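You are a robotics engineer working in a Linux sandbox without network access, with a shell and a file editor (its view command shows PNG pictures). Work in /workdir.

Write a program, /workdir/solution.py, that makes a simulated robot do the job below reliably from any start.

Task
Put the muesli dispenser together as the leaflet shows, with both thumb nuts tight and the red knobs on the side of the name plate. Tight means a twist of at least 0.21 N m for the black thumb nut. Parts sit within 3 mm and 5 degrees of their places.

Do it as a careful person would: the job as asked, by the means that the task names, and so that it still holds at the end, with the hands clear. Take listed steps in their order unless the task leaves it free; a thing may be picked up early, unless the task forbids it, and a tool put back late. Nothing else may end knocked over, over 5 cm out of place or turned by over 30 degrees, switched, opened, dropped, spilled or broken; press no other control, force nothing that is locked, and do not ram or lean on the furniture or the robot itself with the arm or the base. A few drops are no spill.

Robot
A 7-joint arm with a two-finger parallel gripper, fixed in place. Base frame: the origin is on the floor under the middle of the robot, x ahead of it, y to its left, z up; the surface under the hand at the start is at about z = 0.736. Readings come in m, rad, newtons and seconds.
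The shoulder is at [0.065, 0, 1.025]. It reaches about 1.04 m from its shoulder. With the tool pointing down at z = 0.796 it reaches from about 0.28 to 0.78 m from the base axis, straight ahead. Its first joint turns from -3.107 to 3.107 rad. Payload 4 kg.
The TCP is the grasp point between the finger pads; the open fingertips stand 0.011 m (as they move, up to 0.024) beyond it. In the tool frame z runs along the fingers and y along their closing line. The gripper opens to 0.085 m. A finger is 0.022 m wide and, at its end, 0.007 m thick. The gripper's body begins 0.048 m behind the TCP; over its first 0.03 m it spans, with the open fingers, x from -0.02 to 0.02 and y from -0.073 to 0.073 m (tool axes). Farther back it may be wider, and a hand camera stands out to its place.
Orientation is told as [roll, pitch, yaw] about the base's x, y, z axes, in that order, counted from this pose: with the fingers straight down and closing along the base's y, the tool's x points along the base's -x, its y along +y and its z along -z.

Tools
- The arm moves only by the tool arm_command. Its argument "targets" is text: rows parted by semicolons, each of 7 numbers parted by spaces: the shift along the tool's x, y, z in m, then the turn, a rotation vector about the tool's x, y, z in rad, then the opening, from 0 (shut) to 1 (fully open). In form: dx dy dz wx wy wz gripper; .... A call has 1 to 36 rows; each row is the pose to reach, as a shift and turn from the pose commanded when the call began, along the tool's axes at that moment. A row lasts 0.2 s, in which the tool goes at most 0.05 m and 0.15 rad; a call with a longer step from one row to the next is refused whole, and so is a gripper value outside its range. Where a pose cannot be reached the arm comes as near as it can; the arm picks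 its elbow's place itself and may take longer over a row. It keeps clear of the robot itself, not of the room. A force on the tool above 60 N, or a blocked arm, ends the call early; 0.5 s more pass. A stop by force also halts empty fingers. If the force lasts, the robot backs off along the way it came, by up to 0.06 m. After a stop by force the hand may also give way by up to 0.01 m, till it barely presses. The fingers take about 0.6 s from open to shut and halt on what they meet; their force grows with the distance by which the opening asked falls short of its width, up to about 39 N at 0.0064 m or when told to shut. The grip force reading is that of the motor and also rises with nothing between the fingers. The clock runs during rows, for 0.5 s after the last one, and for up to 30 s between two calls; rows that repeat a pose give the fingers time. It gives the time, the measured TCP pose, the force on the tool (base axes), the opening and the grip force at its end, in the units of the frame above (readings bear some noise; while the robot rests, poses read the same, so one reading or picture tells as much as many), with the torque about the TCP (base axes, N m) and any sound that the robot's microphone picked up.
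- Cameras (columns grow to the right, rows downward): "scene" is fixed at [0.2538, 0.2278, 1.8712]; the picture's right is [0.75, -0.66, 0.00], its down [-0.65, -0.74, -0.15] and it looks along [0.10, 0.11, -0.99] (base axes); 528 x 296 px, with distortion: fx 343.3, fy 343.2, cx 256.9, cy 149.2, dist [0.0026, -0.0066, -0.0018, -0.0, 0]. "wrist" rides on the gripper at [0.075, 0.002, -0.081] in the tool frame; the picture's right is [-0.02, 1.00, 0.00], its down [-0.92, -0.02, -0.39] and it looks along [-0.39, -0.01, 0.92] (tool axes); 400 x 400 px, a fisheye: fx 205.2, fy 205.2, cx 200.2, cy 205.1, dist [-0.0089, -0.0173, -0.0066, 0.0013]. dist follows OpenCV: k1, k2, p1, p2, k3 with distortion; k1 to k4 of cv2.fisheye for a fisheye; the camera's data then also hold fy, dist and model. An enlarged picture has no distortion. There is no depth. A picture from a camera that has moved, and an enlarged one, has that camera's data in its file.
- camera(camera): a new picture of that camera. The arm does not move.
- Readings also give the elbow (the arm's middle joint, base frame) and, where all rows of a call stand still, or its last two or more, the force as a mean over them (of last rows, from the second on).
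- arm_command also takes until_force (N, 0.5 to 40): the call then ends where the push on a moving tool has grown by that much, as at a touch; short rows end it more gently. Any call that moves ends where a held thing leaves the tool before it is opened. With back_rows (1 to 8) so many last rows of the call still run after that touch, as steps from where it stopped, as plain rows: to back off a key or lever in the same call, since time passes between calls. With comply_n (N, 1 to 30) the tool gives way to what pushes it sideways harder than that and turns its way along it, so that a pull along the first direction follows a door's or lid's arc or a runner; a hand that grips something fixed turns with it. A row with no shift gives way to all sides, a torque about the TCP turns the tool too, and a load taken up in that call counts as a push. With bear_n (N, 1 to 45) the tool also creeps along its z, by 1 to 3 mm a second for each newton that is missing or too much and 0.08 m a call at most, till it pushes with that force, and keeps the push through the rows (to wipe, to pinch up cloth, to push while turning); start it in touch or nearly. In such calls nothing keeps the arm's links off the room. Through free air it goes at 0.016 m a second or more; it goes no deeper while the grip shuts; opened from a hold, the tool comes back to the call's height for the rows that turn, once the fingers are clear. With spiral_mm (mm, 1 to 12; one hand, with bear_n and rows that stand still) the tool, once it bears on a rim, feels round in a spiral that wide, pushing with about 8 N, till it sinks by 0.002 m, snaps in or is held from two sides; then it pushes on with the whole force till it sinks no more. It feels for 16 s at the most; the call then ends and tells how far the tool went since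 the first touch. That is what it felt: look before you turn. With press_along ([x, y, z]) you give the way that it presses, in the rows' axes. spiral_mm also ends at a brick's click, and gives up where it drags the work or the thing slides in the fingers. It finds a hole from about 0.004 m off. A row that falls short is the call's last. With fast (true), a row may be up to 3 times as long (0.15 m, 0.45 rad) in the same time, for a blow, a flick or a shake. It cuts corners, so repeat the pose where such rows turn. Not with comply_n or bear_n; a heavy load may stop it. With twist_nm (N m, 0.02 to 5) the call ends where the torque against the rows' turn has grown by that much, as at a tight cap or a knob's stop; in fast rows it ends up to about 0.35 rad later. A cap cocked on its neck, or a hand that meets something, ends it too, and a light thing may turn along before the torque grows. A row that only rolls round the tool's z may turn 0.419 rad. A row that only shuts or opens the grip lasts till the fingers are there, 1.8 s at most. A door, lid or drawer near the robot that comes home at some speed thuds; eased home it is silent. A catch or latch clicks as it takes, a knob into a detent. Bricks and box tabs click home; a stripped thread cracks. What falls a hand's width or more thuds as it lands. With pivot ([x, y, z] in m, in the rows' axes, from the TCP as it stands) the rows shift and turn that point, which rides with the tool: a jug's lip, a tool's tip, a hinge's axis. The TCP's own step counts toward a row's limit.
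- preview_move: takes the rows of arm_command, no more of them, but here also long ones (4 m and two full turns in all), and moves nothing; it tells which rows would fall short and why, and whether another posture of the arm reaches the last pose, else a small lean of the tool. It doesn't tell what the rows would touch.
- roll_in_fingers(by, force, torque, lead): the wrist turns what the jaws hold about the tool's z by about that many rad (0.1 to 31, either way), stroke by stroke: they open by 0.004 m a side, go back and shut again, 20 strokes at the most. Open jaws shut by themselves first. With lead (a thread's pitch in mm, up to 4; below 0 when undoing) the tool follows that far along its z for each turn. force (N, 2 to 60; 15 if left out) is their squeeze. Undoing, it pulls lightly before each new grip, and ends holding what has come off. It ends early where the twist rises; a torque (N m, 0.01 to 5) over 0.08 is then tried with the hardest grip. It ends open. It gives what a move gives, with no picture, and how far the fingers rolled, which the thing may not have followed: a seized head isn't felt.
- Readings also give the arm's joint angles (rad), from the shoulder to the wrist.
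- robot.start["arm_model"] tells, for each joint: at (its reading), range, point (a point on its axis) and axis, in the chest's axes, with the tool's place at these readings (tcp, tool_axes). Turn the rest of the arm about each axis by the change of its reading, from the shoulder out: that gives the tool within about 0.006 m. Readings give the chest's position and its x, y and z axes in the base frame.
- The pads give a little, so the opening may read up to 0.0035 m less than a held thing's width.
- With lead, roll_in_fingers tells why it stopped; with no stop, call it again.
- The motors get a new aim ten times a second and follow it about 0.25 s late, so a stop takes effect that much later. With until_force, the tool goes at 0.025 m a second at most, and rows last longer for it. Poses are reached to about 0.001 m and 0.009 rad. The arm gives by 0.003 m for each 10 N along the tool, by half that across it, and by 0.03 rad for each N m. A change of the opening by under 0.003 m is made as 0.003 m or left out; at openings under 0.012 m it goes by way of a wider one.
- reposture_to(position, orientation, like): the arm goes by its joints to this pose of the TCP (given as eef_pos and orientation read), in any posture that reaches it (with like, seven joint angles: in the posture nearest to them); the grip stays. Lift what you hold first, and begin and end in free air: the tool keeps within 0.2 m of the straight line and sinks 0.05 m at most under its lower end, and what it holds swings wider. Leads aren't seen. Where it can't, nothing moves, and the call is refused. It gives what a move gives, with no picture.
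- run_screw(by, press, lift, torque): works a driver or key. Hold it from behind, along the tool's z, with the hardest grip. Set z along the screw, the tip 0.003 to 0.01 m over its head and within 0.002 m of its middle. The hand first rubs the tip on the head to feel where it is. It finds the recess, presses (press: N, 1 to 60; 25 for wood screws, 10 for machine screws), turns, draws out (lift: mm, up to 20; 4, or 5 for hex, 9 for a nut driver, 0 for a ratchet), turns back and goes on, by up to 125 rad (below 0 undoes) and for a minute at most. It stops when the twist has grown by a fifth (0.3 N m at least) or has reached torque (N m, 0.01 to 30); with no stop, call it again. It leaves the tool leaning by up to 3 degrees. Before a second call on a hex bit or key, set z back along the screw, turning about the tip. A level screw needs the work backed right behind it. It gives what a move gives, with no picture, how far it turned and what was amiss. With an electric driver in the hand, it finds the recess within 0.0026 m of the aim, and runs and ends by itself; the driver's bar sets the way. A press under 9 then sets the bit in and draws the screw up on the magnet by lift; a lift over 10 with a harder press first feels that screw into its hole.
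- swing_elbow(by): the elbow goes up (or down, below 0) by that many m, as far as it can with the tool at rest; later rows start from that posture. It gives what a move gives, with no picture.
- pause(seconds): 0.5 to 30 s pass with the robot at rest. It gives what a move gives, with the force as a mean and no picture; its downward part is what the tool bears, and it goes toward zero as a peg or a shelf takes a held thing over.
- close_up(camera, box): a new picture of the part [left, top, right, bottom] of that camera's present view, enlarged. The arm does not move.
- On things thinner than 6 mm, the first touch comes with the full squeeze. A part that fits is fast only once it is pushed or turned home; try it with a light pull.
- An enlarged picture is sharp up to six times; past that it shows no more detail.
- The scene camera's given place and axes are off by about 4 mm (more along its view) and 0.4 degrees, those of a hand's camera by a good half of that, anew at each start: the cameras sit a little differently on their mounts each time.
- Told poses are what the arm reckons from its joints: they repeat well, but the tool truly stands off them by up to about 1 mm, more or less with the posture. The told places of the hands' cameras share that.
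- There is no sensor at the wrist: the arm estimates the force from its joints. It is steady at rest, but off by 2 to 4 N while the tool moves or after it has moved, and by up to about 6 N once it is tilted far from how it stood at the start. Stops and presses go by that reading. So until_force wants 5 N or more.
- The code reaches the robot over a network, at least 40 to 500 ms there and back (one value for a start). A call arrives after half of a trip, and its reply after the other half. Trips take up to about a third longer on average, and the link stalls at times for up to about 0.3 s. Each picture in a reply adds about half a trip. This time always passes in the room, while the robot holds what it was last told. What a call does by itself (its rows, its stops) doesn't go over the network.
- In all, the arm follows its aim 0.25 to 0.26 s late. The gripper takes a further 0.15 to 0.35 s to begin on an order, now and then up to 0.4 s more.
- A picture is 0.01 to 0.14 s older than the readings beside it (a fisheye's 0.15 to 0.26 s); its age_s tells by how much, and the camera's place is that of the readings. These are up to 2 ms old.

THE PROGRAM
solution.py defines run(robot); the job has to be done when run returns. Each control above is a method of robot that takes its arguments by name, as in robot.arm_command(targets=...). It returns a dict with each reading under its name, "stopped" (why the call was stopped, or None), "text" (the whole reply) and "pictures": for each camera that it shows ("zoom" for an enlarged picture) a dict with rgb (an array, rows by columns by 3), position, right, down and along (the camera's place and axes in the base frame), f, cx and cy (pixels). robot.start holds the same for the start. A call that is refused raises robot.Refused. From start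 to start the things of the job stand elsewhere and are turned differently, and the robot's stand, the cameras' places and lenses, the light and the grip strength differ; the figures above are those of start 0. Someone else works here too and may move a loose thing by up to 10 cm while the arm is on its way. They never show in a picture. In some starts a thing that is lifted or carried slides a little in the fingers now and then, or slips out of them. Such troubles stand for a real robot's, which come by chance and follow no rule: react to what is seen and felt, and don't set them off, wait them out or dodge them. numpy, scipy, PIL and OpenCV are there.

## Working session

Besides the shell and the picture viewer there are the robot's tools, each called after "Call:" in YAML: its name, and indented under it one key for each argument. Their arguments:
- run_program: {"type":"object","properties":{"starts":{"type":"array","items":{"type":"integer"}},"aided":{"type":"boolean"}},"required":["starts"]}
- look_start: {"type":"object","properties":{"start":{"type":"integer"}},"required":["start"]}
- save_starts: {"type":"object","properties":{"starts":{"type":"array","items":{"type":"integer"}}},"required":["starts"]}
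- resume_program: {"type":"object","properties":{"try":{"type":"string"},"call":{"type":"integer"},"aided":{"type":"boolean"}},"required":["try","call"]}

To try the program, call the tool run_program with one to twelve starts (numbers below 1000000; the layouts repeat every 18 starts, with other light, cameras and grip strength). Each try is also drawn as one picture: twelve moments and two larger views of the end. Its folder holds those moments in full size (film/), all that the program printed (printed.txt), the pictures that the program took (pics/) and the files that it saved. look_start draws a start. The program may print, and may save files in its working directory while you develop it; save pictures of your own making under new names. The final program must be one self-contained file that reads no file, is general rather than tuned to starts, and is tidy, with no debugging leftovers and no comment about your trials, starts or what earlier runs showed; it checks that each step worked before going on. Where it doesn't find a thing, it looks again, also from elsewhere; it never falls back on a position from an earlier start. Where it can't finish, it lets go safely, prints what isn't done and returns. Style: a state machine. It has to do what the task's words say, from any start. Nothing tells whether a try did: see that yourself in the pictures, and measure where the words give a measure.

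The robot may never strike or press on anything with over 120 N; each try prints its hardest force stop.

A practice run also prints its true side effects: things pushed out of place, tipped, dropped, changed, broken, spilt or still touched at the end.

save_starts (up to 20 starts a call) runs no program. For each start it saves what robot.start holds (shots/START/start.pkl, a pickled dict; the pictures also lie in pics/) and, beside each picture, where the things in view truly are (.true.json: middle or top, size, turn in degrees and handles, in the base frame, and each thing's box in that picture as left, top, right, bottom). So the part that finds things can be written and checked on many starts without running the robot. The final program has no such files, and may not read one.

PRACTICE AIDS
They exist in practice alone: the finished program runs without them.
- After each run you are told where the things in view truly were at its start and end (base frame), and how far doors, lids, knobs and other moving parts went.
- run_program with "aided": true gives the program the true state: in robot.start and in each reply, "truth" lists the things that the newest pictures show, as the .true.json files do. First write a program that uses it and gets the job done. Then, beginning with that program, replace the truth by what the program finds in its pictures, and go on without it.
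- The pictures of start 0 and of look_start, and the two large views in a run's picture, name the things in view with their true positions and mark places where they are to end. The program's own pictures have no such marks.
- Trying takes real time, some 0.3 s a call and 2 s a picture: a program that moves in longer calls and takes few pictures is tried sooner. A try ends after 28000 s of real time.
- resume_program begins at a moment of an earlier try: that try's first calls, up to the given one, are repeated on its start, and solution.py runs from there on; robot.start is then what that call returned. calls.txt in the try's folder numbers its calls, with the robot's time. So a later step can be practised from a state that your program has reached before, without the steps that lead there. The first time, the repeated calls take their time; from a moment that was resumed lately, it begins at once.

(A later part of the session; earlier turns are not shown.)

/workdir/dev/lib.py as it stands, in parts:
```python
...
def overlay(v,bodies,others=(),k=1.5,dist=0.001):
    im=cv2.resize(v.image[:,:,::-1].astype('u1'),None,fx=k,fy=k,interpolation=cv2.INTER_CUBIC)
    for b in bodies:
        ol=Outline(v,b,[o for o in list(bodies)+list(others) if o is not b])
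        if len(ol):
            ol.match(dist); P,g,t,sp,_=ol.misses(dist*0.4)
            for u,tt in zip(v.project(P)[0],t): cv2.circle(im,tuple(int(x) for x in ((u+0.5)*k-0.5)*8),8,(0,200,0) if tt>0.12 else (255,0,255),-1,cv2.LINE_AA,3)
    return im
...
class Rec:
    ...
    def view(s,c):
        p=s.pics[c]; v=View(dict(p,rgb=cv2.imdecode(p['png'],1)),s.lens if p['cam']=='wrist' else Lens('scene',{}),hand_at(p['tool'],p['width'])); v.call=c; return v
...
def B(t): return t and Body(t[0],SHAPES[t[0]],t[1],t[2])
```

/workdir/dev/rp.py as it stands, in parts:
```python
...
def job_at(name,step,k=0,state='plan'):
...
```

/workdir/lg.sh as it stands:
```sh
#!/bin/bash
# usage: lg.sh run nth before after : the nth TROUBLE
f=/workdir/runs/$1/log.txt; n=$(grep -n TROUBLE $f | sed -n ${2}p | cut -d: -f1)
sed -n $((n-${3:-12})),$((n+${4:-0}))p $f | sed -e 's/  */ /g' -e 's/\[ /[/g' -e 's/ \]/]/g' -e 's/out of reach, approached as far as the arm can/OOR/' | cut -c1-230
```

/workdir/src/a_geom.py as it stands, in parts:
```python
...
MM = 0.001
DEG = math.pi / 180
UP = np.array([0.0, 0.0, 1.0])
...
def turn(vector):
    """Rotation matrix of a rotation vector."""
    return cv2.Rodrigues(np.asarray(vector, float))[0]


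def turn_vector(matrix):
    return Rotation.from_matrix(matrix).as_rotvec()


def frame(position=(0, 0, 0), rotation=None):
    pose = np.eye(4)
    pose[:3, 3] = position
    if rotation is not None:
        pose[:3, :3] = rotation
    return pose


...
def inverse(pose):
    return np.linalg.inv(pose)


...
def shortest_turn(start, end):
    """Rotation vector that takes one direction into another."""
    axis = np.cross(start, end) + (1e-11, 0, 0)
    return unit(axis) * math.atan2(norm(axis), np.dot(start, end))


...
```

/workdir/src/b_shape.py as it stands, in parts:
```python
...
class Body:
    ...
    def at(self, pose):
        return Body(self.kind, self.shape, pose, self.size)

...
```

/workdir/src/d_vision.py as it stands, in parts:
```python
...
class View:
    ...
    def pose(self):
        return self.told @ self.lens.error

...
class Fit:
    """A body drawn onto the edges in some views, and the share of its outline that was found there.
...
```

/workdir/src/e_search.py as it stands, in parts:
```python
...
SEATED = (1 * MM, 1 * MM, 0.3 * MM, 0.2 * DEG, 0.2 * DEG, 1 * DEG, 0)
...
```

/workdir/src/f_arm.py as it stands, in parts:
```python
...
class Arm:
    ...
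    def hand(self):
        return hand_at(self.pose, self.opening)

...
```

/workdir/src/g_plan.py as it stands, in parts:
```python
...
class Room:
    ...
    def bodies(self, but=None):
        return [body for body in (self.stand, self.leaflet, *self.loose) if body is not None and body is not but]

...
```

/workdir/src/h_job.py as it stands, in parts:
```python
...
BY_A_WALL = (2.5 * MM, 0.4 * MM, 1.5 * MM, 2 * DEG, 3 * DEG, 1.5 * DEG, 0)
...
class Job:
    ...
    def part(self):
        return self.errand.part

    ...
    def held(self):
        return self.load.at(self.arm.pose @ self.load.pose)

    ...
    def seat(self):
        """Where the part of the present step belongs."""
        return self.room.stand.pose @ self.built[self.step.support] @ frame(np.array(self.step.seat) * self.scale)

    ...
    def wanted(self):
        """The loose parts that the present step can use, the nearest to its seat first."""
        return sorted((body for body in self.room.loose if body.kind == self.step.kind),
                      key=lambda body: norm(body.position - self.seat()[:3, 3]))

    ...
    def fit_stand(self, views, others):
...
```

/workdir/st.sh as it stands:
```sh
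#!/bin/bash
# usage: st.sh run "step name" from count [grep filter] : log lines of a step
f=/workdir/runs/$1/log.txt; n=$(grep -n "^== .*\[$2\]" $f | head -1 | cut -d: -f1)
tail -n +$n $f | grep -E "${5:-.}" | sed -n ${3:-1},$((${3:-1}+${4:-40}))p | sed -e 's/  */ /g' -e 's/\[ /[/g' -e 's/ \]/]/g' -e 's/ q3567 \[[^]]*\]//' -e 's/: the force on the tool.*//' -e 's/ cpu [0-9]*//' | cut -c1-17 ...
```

```bash
cd /workdir; ./lg.sh 017_start119 10 17 0 | cut -c1-170; ./lg.sh 017_start113 14 17 0| cut -c1-170;  ./st.sh 017_start119 "right hopper" 1 400 "grip |TROUBLE|found|== (set_down|bring)|ACCEPT" | head -30;  ./st.sh 017_start123 "left hopper" 1 400 "grip |TROUBLE|found|== (set_down|bring)|ACCEPT" | head -8
```

```text
== review [left hopper] call 595 cpu 117
== find_parts [left hopper] call 595 cpu 117
 found hopper [625.6 347.1 778.8] lean 90 share 0.82 cpu 1
 find137 hopper 0.82/1134 moved [-0.5 -0. -0.8] [0. 1.5 -0.] true [0.6 -0.9 -1.2] tilt 90/90.0 yaw 0.3 
== choose [left hopper] call 595 cpu 118
== plan [left hopper] call 595 cpu 118
== approach [left hopper] call 595 cpu 119
 grip hopper cost 0.30 w 2.8 polar [24. 639. 782. 42. 3. -64.] ASIDE
 c596 t1132 arm_ [616.3 235.2 927.9] F [1. -1. -2.] Tz 0.22 w20.7 g0 q3567 [0.1 -0.8 1.6 -0.6] 
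 c597 t1134 arm_ [616.3 235.2 928.1] F [1. -1. -2.] Tz 0.21 w20.7 g0 q3567 [0.1 -0.8 1.6 -0.6] 
 fit_part138 hopper 0.90/776 moved [-0. 0.1 -1.5] [-0.1 0. 0.] true [-0.7 0. -1.3] tilt 90/90.0 yaw 0.2 
 c601 t1138 arm_ [630.4 253.1 839.5] F [0. -1. -2.] Tz -0.08 w20.7 g0 q3567 [0.2 -0.8 1.5 -0.6] 
 fit_part139 hopper 0.89/1555 moved [0. -0.2 0.] [0. -0. -0.] true [-0.5 0.1 -1.2] tilt 90/90.0 yaw 0.2 
== grasp [left hopper] call 604 cpu 119
## NEWPLACE hopper [625. 361. 779.] yaw 58.0 tilt 90 call 605
 c605 t1144 arm_ 10 [641.3 264.9 782.1] F [1. 1. -3.] Tz 0.15 w20.7 g0 q3567 [0.1 -0.8 1.5 -0.6] 
 c606 t1145 arm_ [641.3 265. 782.] F [1. 1. -2.] Tz 0.15 w0.0 g28 q3567 [0.1 -0.8 1.5 -0.6] 
!! TROUBLE grasp left hopper the fingers missed
== find_parts [left hopper] call 809 cpu 130
 found hopper [515.4 -397.3 786.5] lean 90 share 0.81 cpu 0
 find256 hopper 0.81/1343 moved [-3.6 0. 0.] [0. 1.9 -0.] true [0.4 0.7 0.5] tilt 90/90.0 yaw 0.6 
== choose [left hopper] call 809 cpu 131
== plan [left hopper] call 809 cpu 131
== approach [left hopper] call 809 cpu 131
 grip hopper cost 0.00 w 2.8 polar [-49. 610. 796. 54. -27. 63.] ASIDE
 c810 t1157 arm_ [460.7 -458.2 946.8] F [3. -3. 5.] Tz 0.56 w20.9 g0 q3567 [-0.9 -0.5 0.8 1.8] 
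 c811 t1160 swin 0.3 [460.9 -458. 946.5] F [2. -4. 6.] Tz 0.66 w20.9 g0 q3567 [-0.3 -1. 1.1 2.1] EXTRA {'OOR': 'row 1'}
 c812 t1161 arm_ [460.8 -458.1 946.4] F [2. -4. 6.] Tz 0.64 w20.9 g0 q3567 [-0.3 -1. 1.1 2.1] 
 fit_part257 hopper 0.80/506 moved [-0. 1.1 -0.] [0.2 0. -0.] true [0.7 -0.2 0.5] tilt 90/90.0 yaw 0.4 
 c816 t1165 arm_ [461.6 -459.5 856.5] F [1. -3. 5.] Tz 0.62 w20.9 g0 q3567 [-0.3 -1. 1. 2.3] 
 fit_part258 hopper 0.80/995 moved [-0.1 -0. 0.1] [0. 0. 0.] true [0.6 -0.1 0.6] tilt 90/90.0 yaw 0.3 
== grasp [left hopper] call 819 cpu 132
## NEWPLACE hopper [499. -337. 786.] yaw 104.0 tilt 90 call 820
 c820 t1170 arm_ 10 [462.7 -458.9 796.3] F [2. -3. 5.] Tz 0.51 w20.9 g0 q3567 [-0.3 -1.1 0.9 2.4] 
 c821 t1171 arm_ [462.6 -458.9 796.3] F [2. -3. 5.] Tz 0.57 w0.0 g29 q3567 [-0.3 -1.1 0.9 2.4] 
!! TROUBLE grasp left hopper the fingers missed
 grip hopper cost 0.00 w 2.8 polar [57. 636. 859. 0. 0. 3.] 
== bring [right hopper] call 719
!! TROUBLE bring right hopper test drop
 found hopper [721.9 72. 779.9] lean 62 share 0.88
 grip hopper cost 0.30 w 2.8 polar [12. 642. 827. -7. -10. -35.] ASIDE
== set_down [right hopper] call 745
 grip hopper cost 0.10 w 2.8 polar [57. 636. 859. 0. 0. 3.] 
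== bring [right hopper] call 769
 ACCEPT right hopper [-0.2 0.3 0.] askew 0.1
 grip lid cost 0.00 w 22.1 polar [40. 476. 773. 0. -0. 4.] 
== bring [right lid] call 803
!! TROUBLE bring right lid test drop
 found lid [425.1 305.5 748.8] lean 0 share 0.96
 grip lid cost 0.00 w 22.1 polar [40. 476. 773. 0. 0. 3.] 
== bring [right lid] call 825
 ACCEPT right lid [0.4 0.3 -0.1] askew 0.0
 grip hopper cost 0.00 w 2.8 polar [31. 729. 867. 5. -9. 29.] 
== bring [left hopper] call 443
!! TROUBLE bring left hopper test drop
 found hopper [931.4 423.6 785.7] lean 90 share 0.84
 grip hopper cost 0.00 w 2.8 polar [88. 788. 868. 6. -19. 17.] ASIDE
== set_down [left hopper] call 494
 grip hopper cost 0.00 w 2.8 polar [102. 641. 865. 0. 0. 3.] ASIDE
== set_down [left hopper] call 517
```

```bash
cd /workdir; ./st.sh 017_start121 "left nut" 1 400 "grip |TROUBLE|found|== (bring)|ACCEPT|NEWPL" | head -16; grep -n TROUBLE runs/017_start121/log.txt | sed -n 10p;  ./lg.sh 017_start121 10 9 0 | cut -c1-150; ./lg.sh 017_start119 3 12 0 | cut -c1-150;  ./lg.sh 017_start119 1 10 0 | cut -c1-150; ./lg.sh 017_start115 1 10 0 | cut -c1-150; ./lg.sh 017_start120 3 14 0 | cut -c1-150
```

```text
 grip nut cost 0.00 w 26.8 polar [31. 513. 770. 0. -0. 1.] 
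== bring [left nut] call 290
!! TROUBLE bring left nut test drop
## NEWPLACE nut [524. 144. 756.] yaw 96.0 tilt 90 call 293
 found nut [580.9 209.9 757.1] lean 90 share 0.64
 grip nut cost 0.00 w 26.8 polar [-70. 742. 772. 2. -10. 9.] ASIDE
 grip nut cost 0.00 w 26.8 polar [24. 339. 771. -1. 5. 6.] ASIDE
 grip nut cost 0.00 w 26.8 polar [24. 339. 771. -1. 5. 6.] ASIDE
 grip nut cost 0.00 w 26.8 polar [24. 339. 771. -1. 5. 6.] ASIDE
## NEWPLACE nut [354. 69. 751.] yaw -167.0 tilt 0 call 366
!! TROUBLE grasp left nut the fingers missed
 found nut [354.1 70. 751.5] lean 0 share 0.90
 grip nut cost 0.00 w 26.8 polar [13. 304. 771. 1. 5. -13.] ASIDE
 grip nut cost 0.00 w 26.8 polar [24. 339. 771. -1. 5. 6.] ASIDE
 grip nut cost 0.00 w 26.8 polar [24. 337. 770. 0. 0. 6.] 
== bring [right nut] call 426
351:!! TROUBLE grasp left nut the fingers missed
 c359 t608 arm_ [368.9 137.5 920.9] F [2. -1. 2.] Tz 0.26 w44.8 g0 q3567 [0.6 -0.2 1. 0.3] 
 c360 t610 arm_ [369. 137.6 921.] F [2. -1. 2.] Tz 0.25 w44.8 g0 q3567 [0.6 -0.2 1. 0.3] 
 fit_part33 nut 0.96/310 moved [-0.1 -0.8 0.1] [-0. 0. -0.7] true [-0.1 0.1 0.6] tilt 0/0.0 yaw -14.7 
 c363 t613 arm_ [370.1 137.4 831.2] F [-1. -1. 2.] Tz 0.14 w44.8 g0 q3567 [0.5 -0.3 0.7 0.5] 
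 fit_part34 nut 0.96/598 moved [0.1 -0.1 0.] [-0. 0. -0.1] true [-0.1 0.3 0.7] tilt 0/0.0 yaw -14.8 
== grasp [left nut] call 365 cpu 85
## NEWPLACE nut [354. 69. 751.] yaw -167.0 tilt 0 call 366
 c366 t618 arm_ 10 [370.2 138.6 770.9] F [0. -1. -1.] Tz 0.09 w44.8 g0 q3567 [0.4 -0.5 0.5 0.5] 
 c367 t619 arm_ [370.3 138.7 771.1] F [0. -1. -1.] Tz 0.11 w0.0 g15 q3567 [0.4 -0.5 0.5 0.5] 
!! TROUBLE grasp left nut the fingers missed
 c131 t271 arm_ [517.1 179. 943.7] F [1. -1. 1.] Tz 0.39 w14.7 g0 q3567 [-0.6 -0.1 -0.4 0.4] 
 fit_part19 grate 0.75/442 moved [0.1 0.1 -0.6] [-1.8 0. 0.] true [-8.6 11.3 0.5] tilt 4/6.4 yaw 0.6 LOOSE
== plan [grate] call 134 cpu 58
== approach [grate] call 134 cpu 58
 grip grate cost 0.00 w 2.8 polar [21. 492. 793. 5. -46. 8.] 
 c135 t275 arm_ [516.7 178.9 943.3] F [2. -1. 0.] Tz 0.38 w14.7 g0 q3567 [-0.6 -0.2 -0.3 0.4] 
 c136 t276 arm_ [516.7 178.8 943.2] F [2. -1. 0.] Tz 0.38 w14.7 g0 q3567 [-0.6 -0.2 -0.3 0.4] 
 fit_part20 grate 0.75/483 moved [-0.3 -0.2 0.8] [0.9 -0.1 -0.1] true [-8.2 11.2 1.3] tilt 4/5.5 yaw 0.6 LOOSE
 c140 t281 arm_ [518. 178.8 853.9] F [1. -1. 0.] Tz 0.33 w14.7 g0 q3567 [-0.5 -0.1 -0.6 0.5] 
 fit_part21 grate 0.69/1096 moved [-0.4 0.2 -1.9] [-0.1 1. 0.1] true [-8.1 11.1 -0.5] tilt 4/5.8 yaw 0.6 LOOSE
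== grasp [grate] call 143 cpu 59
 c144 t286 arm_ 10 [519.7 178.6 803.9] F [1. -0. 4.] Tz 0.19 w14.7 g0 q3567 [-0.4 -0.1 -0.8 0.5] STOP in row 14: the force on the tool changed by as m
!! TROUBLE grasp grate something is in the fingers' way
 grip pan cost 0.00 w 2.4 polar [52. 326. 762. 0. 0. 63.] 
 c42 t92 arm_ [321.3 236.9 948.8] F [1. -2. 1.] Tz -0.04 w85.2 g0 q3567 [-0.4 0.1 0.8 0.1] 
 c43 t95 arm_ [258.5 257.8 911.9] F [0. -1. 0.] Tz 0.12 w85.2 g0 q3567 [-0.6 0.2 0.8 0.9] 
 c44 t98 arm_ [258.6 257.9 912.1] F [0. -1. 1.] Tz 0.12 w20.1 g0 q3567 [-0.6 0.2 0.8 0.9] 
 fit_part0 pan 0.93/286 moved [-1.9 0.9 -0.1] [-0. -0. 0.6] true [-0.3 -2.1 -0.6] tilt 0/0.0 yaw 0.5 
 c48 t102 arm_ [258.6 255.2 822.4] F [1. -1. 0.] Tz -0.07 w20.1 g0 q3567 [-0.5 0.4 0.5 0.7] 
 fit_part1 pan 0.94/496 moved [0. -0.3 -0.1] [-0. -0. -0.] true [0. -1.9 -0.7] tilt 0/0.0 yaw 0.5 
== grasp [pan] call 51 cpu 18
## NEWPLACE pan [258. 357. 741.] yaw -65.0 tilt 0 call 52
 c52 t107 arm_ 10 [259.4 255.9 773.8] F [-0. 0. 0.] Tz 0.09 w20.1 g0 q3567 [-0.3 0.5 0.4 0.6] STOP in row 14: the force on the tool changed by as much
!! TROUBLE grasp pan something is in the fingers' way
 grip grate cost 0.00 w 2.8 polar [-67. 587. 772. -32. 13. 68.] 
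 c81 t134 arm_ [287.3 -540.6 920.8] F [1. 1. 2.] Tz 0.01 w19.9 g0 q3567 [0.2 0.3 1.7 1.] 
 c82 t136 arm_ [287.3 -540.6 920.9] F [1. 1. 2.] Tz 0.02 w14.8 g0 q3567 [0.2 0.3 1.7 1.] 
 fit_part11 grate 0.80/1001 moved [-1.4 0.3 0.1] [-0. -0. 0.2] true [0.7 -0.3 -1.] tilt 0/0.0 yaw -0.2 
 c86 t139 arm_ [289.3 -539.9 831.4] F [1. -0. 2.] Tz -0.09 w14.8 g0 q3567 [0.2 0.3 1.6 0.9] 
 fit_part12 grate 0.76/1902 moved [-0. 0.1 0.] [0. 0. 0.] true [0.8 -0.3 -0.9] tilt 0/0.0 yaw -0.1 
== grasp [grate] call 89 cpu 25
## NEWPLACE grate [238. -513. 748.] yaw -89.0 tilt 0 call 90
 c90 t143 arm_ 10 [287.9 -539.2 770.9] F [2. -1. 2.] Tz -0.01 w14.8 g0 q3567 [0.2 0.3 1.5 0.9] 
 c91 t145 arm_ [287.9 -539.1 772.2] F [2. -0. 2.] Tz 0.01 w0.0 g32 q3567 [0.2 0.3 1.5 0.9] 
!! TROUBLE grasp grate the fingers missed
== approach [right nut] call 304 cpu 44
 grip chute cost 0.00 w 56.4 polar [67. 578. 822. 0. 0. 48.] ASIDE
 c305 t430 arm_ [283.4 533.3 971.8] F [1. -0. -1.] Tz 0.07 w44.4 g0 q3567 [-0.6 0.4 1.4 0.6] 
 c306 t431 arm_ [283.4 533.3 971.9] F [1. -0. -1.] Tz 0.08 w74.4 g0 q3567 [-0.6 0.4 1.4 0.6] 
 fit_part74 chute 0.96/588 moved [0. 0.1 -0.] [-0. 0. -0.1] true [0.3 -0. 0.5] tilt 0/0.0 yaw -0.4 
 c309 t434 arm_ [282.8 532.7 881.5] F [1. 1. 1.] Tz 0.22 w74.4 g0 q3567 [-0.6 0.4 1.2 0.6] 
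 fit_part75 chute 0.96/1160 moved [0. 0. -0.] [-0. 0. -0.] true [0.3 -0.1 0.5] tilt 0/0.0 yaw -0.4 
== grasp [right nut] call 311 cpu 44
 c312 t438 arm_ 10 [283.8 533.3 821.6] F [0. -0. 1.] Tz 0.07 w74.4 g0 q3567 [-0.5 0.5 1.1 0.5] 
 c313 t440 arm_ [283.4 533.5 821.6] F [0. -0. 1.] Tz 0.10 w56.4 g31 q3567 [-0.5 0.5 1.1 0.5] 
== lift [right nut] call 313 cpu 44
 c314 t442 arm_ [283.5 533.4 882.3] F [1. -1. -2.] Tz -0.07 w56.4 g31 q3567 [-0.5 0.4 1.2 0.6] 
 fit_load76 chute 0.86/578 moved [0.4 -0. -0.2] [-0.2 0. 0.] true [0.6 -1.1 0.4] tilt 0/0.2 yaw -0.6 
== set_down [right nut] call 316 cpu 45
!! TROUBLE set_down right nut there is no free way
```

```bash
cd /workdir/dev; cat ih.py | head -31; cat > t.py <<'EOF'
from rp import *
j=job_at('017_start113','pan',0,'align'); R=j.R; r=j.r
V=[R.view(c) for c in (91,92,93)]; tool=V[0].hand.pose; held=B(r['load']).at(tool@r['gripped'])
ims=[]
for fr in (BY_A_WALL,(2.5*MM,0.3*MM,1.5*MM,0.5*DEG,3*DEG,0.5*DEG,0)):
  for w in (0.07*held.reach,4*MM):
    f=Fit(held,V,j.room.bodies(),tool@r['pinch'],fr,w); d=inverse(held.pose)@f.body.pose; print(f.share,f.trust,d[:3,3]*1e3,turn_vector(d[:3,:3])/DEG)
cv2.imwrite('/workdir/tmp/m.png',np.hstack([overlay(v,[f.body],j.room.bodies(),1,0.002) for v in V]))
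EOF
python3 t.py
```

```text
from lib import *
def stand_of(r):
    s=B(r['stand'])
    for n,p in r['built'].items():
        if n!='base': s=s.joined(Body(n.split()[-1],SHAPES[n.split()[-1]],s.pose@p,s.size))
    return s
def cases(nm,kinds,most=5):
    R=Rec(nm); n=0; g0=None
    s=B(R.at('find_parts')['stand']); bias=s.centre-R.d['truth']['base'][0][1]['centre']
    for i,r in enumerate(R.rec[:-1]):
        if r['load'] and r['load'][0] in kinds and r['state'] in('lift','align','set_down','insert'):
            if r['state']=='lift': n=0; g0=r['gripped']; st=stand_of(r)
            cs=[c for c in R.pics if r['call']<c<=R.rec[i+1]['call']]; groups=[]
            for c in cs:
                if groups and groups[-1][-1]==c-1: groups[-1].append(c)
                else: groups.append([c])
            for g in groups[:1]+groups[1:][-1:]:
                n+=1
                if n>most: break
                p=R.pics[g[-1]]; held=B(r['load']).at(p['tool']@g0)
                ts=[t for t in p['truth'] if t['name'].split()[-1]==held.kind and norm(held.centre-t['centre'])<0.03]
                if ts: yield (nm[-3:]+' c%d %s'%(g[0],r['state']),[R.view(c) for c in g],held,p['tool']@r['pinch'],[st]+[B(b) for b in r['loose']],dict(ts[-1],centre=ts[-1]['centre']+bias))
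if __name__=='__main__':
    out=[]
    for nm in sys.argv[3:]:
        for tag,V,held,pinch,others,t in cases(nm,sys.argv[2].split(','),4):
            fits=[Fit(held,V,others,pinch,BY_A_WALL if held.kind in('pan','grate','hopper') else IN_HAND,max(4*MM,0.07*held.reach))]
            for o,sag,sw in SLIDES:
                sl=pinch@frame(UP*o*MM,turn((sag*DEG,sw*DEG,0))); fits.append(Fit(held.at(sl@inverse(pinch)@held.pose),V,others,sl,SLID,8*MM))
            out.append((held.kind,tag,[(f.share,f.trust,f.count,*((f.body.centre-t['centre'])@pinch[:3,:3]*1e3),lean_of(f.body.pose)/DEG-t['tilt']) for f in fits],(held.centre-t['centre'])@pinch[:3,:3]*1e3))
    pickle.dump(out,open(f'../tmp/{sys.argv[1]}.pkl','wb'))
0.6764705882352942 0.40444963955580593 [ 1.331 -0.338 -0.24 ] [-0.037  0.514 -0.558]
0.6647058823529411 0.4013362478969278 [ 1.325 -0.32  -0.217] [-0.028  0.495 -0.534]
0.621301775147929 0.3987047624909205 [ 1.227 -0.096  0.035] [ 0.024  0.245 -0.239]
0.6153846153846154 0.3979395412201805 [ 1.225 -0.09   0.041] [ 0.025  0.239 -0.232]
```

View /workdir/tmp/m.png

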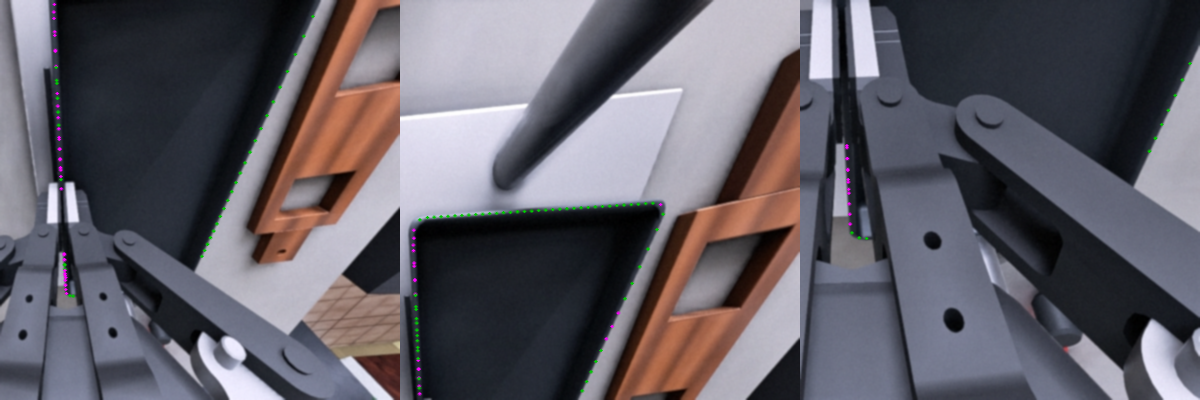

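```bash
cd /workdir/dev; cat > ck.py <<'EOF'
from rp import *
import multiprocessing as mp
def one(n):
    try: j=job_at(n,'pan',-1,'check')
    except IndexError: return ''
    R=j.R; c=j.r['call']; V=[R.view(x) for x in R.pics if c<x<=c+3]; part=j.wanted()[0]; j.fit_stand(V,[]); seat=j.seat(); O=j.room.bodies(but=part)
    home=frame(seat[:3,3],turn(shortest_turn(part.pose[:3,2],UP))@part.pose[:3,:3]); f=Fit(part.at(home),V,O,home,SEATED,3*MM); s='%s home %.2f/%.2f |'%(n,f.share,f.trust)
    for t in ((3.8,0),(-3.8,0),(0,1.9),(0,-1.9),(0,0)):
        p=home@frame((0,0,(3.4 if any(t) else 7)*MM),turn(np.array([*t,0])*DEG)); f=Fit(part.at(p),V,O,p,(3*MM,3*MM,*SEATED[2:]),5*MM); s+=' %.2f/%.2f'%(f.share,f.trust)
    return s
if __name__=='__main__':
    with mp.Pool(2) as p: print('\n'.join(p.map(one,[n.split('/')[-2] for n in sorted(glob.glob('/workdir/runs/01[67]_*/rec.pkl'))],1)))
EOF
python3 ck.py
```

```text
016_start108 home 0.89/0.58 | 0.80/0.52 0.67/0.36 0.64/0.38 0.72/0.45 0.49/0.29
016_start109 home 0.83/0.56 | 0.71/0.51 0.76/0.58 0.61/0.40 0.66/0.44 0.52/0.32
016_start110 home 0.85/0.54 | 0.74/0.43 0.50/0.34 0.70/0.40 0.62/0.43 0.55/0.39
016_start111 home 0.78/0.41 | 0.63/0.39 0.76/0.54 0.56/0.29 0.50/0.27 0.51/0.25
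016_start112 home 0.86/0.55 | 0.83/0.46 0.73/0.54 0.83/0.59 0.64/0.39 0.65/0.52
016_start114 home 0.93/0.59 | 0.80/0.51 0.66/0.38 0.71/0.38 0.68/0.40 0.68/0.34
016_start116 home 0.92/0.58 | 0.81/0.51 0.76/0.55 0.87/0.61 0.62/0.39 0.64/0.49
017_start113 home 0.72/0.42 | 0.61/0.40 0.79/0.52 0.90/0.50 0.90/0.51 0.76/0.38
017_start115 home 0.81/0.48 | 0.68/0.41 0.80/0.57 0.80/0.55 0.69/0.38 0.64/0.50
017_start118 home 0.85/0.55 | 0.75/0.51 0.60/0.31 0.65/0.38 0.71/0.45 0.45/0.28
017_start119 home 0.92/0.54 | 0.87/0.44 0.71/0.54 0.84/0.62 0.57/0.36 0.72/0.57
017_start120 home 0.90/0.54 | 0.81/0.54 0.77/0.59 0.70/0.40 0.76/0.48 0.56/0.32

017_start122 home 0.81/0.45 | 0.73/0.41 0.70/0.50 0.76/0.49 0.52/0.33 0.38/0.25
017_start123 home 0.84/0.56 | 0.74/0.47 0.56/0.41 0.65/0.38 0.67/0.48 0.58/0.41
```

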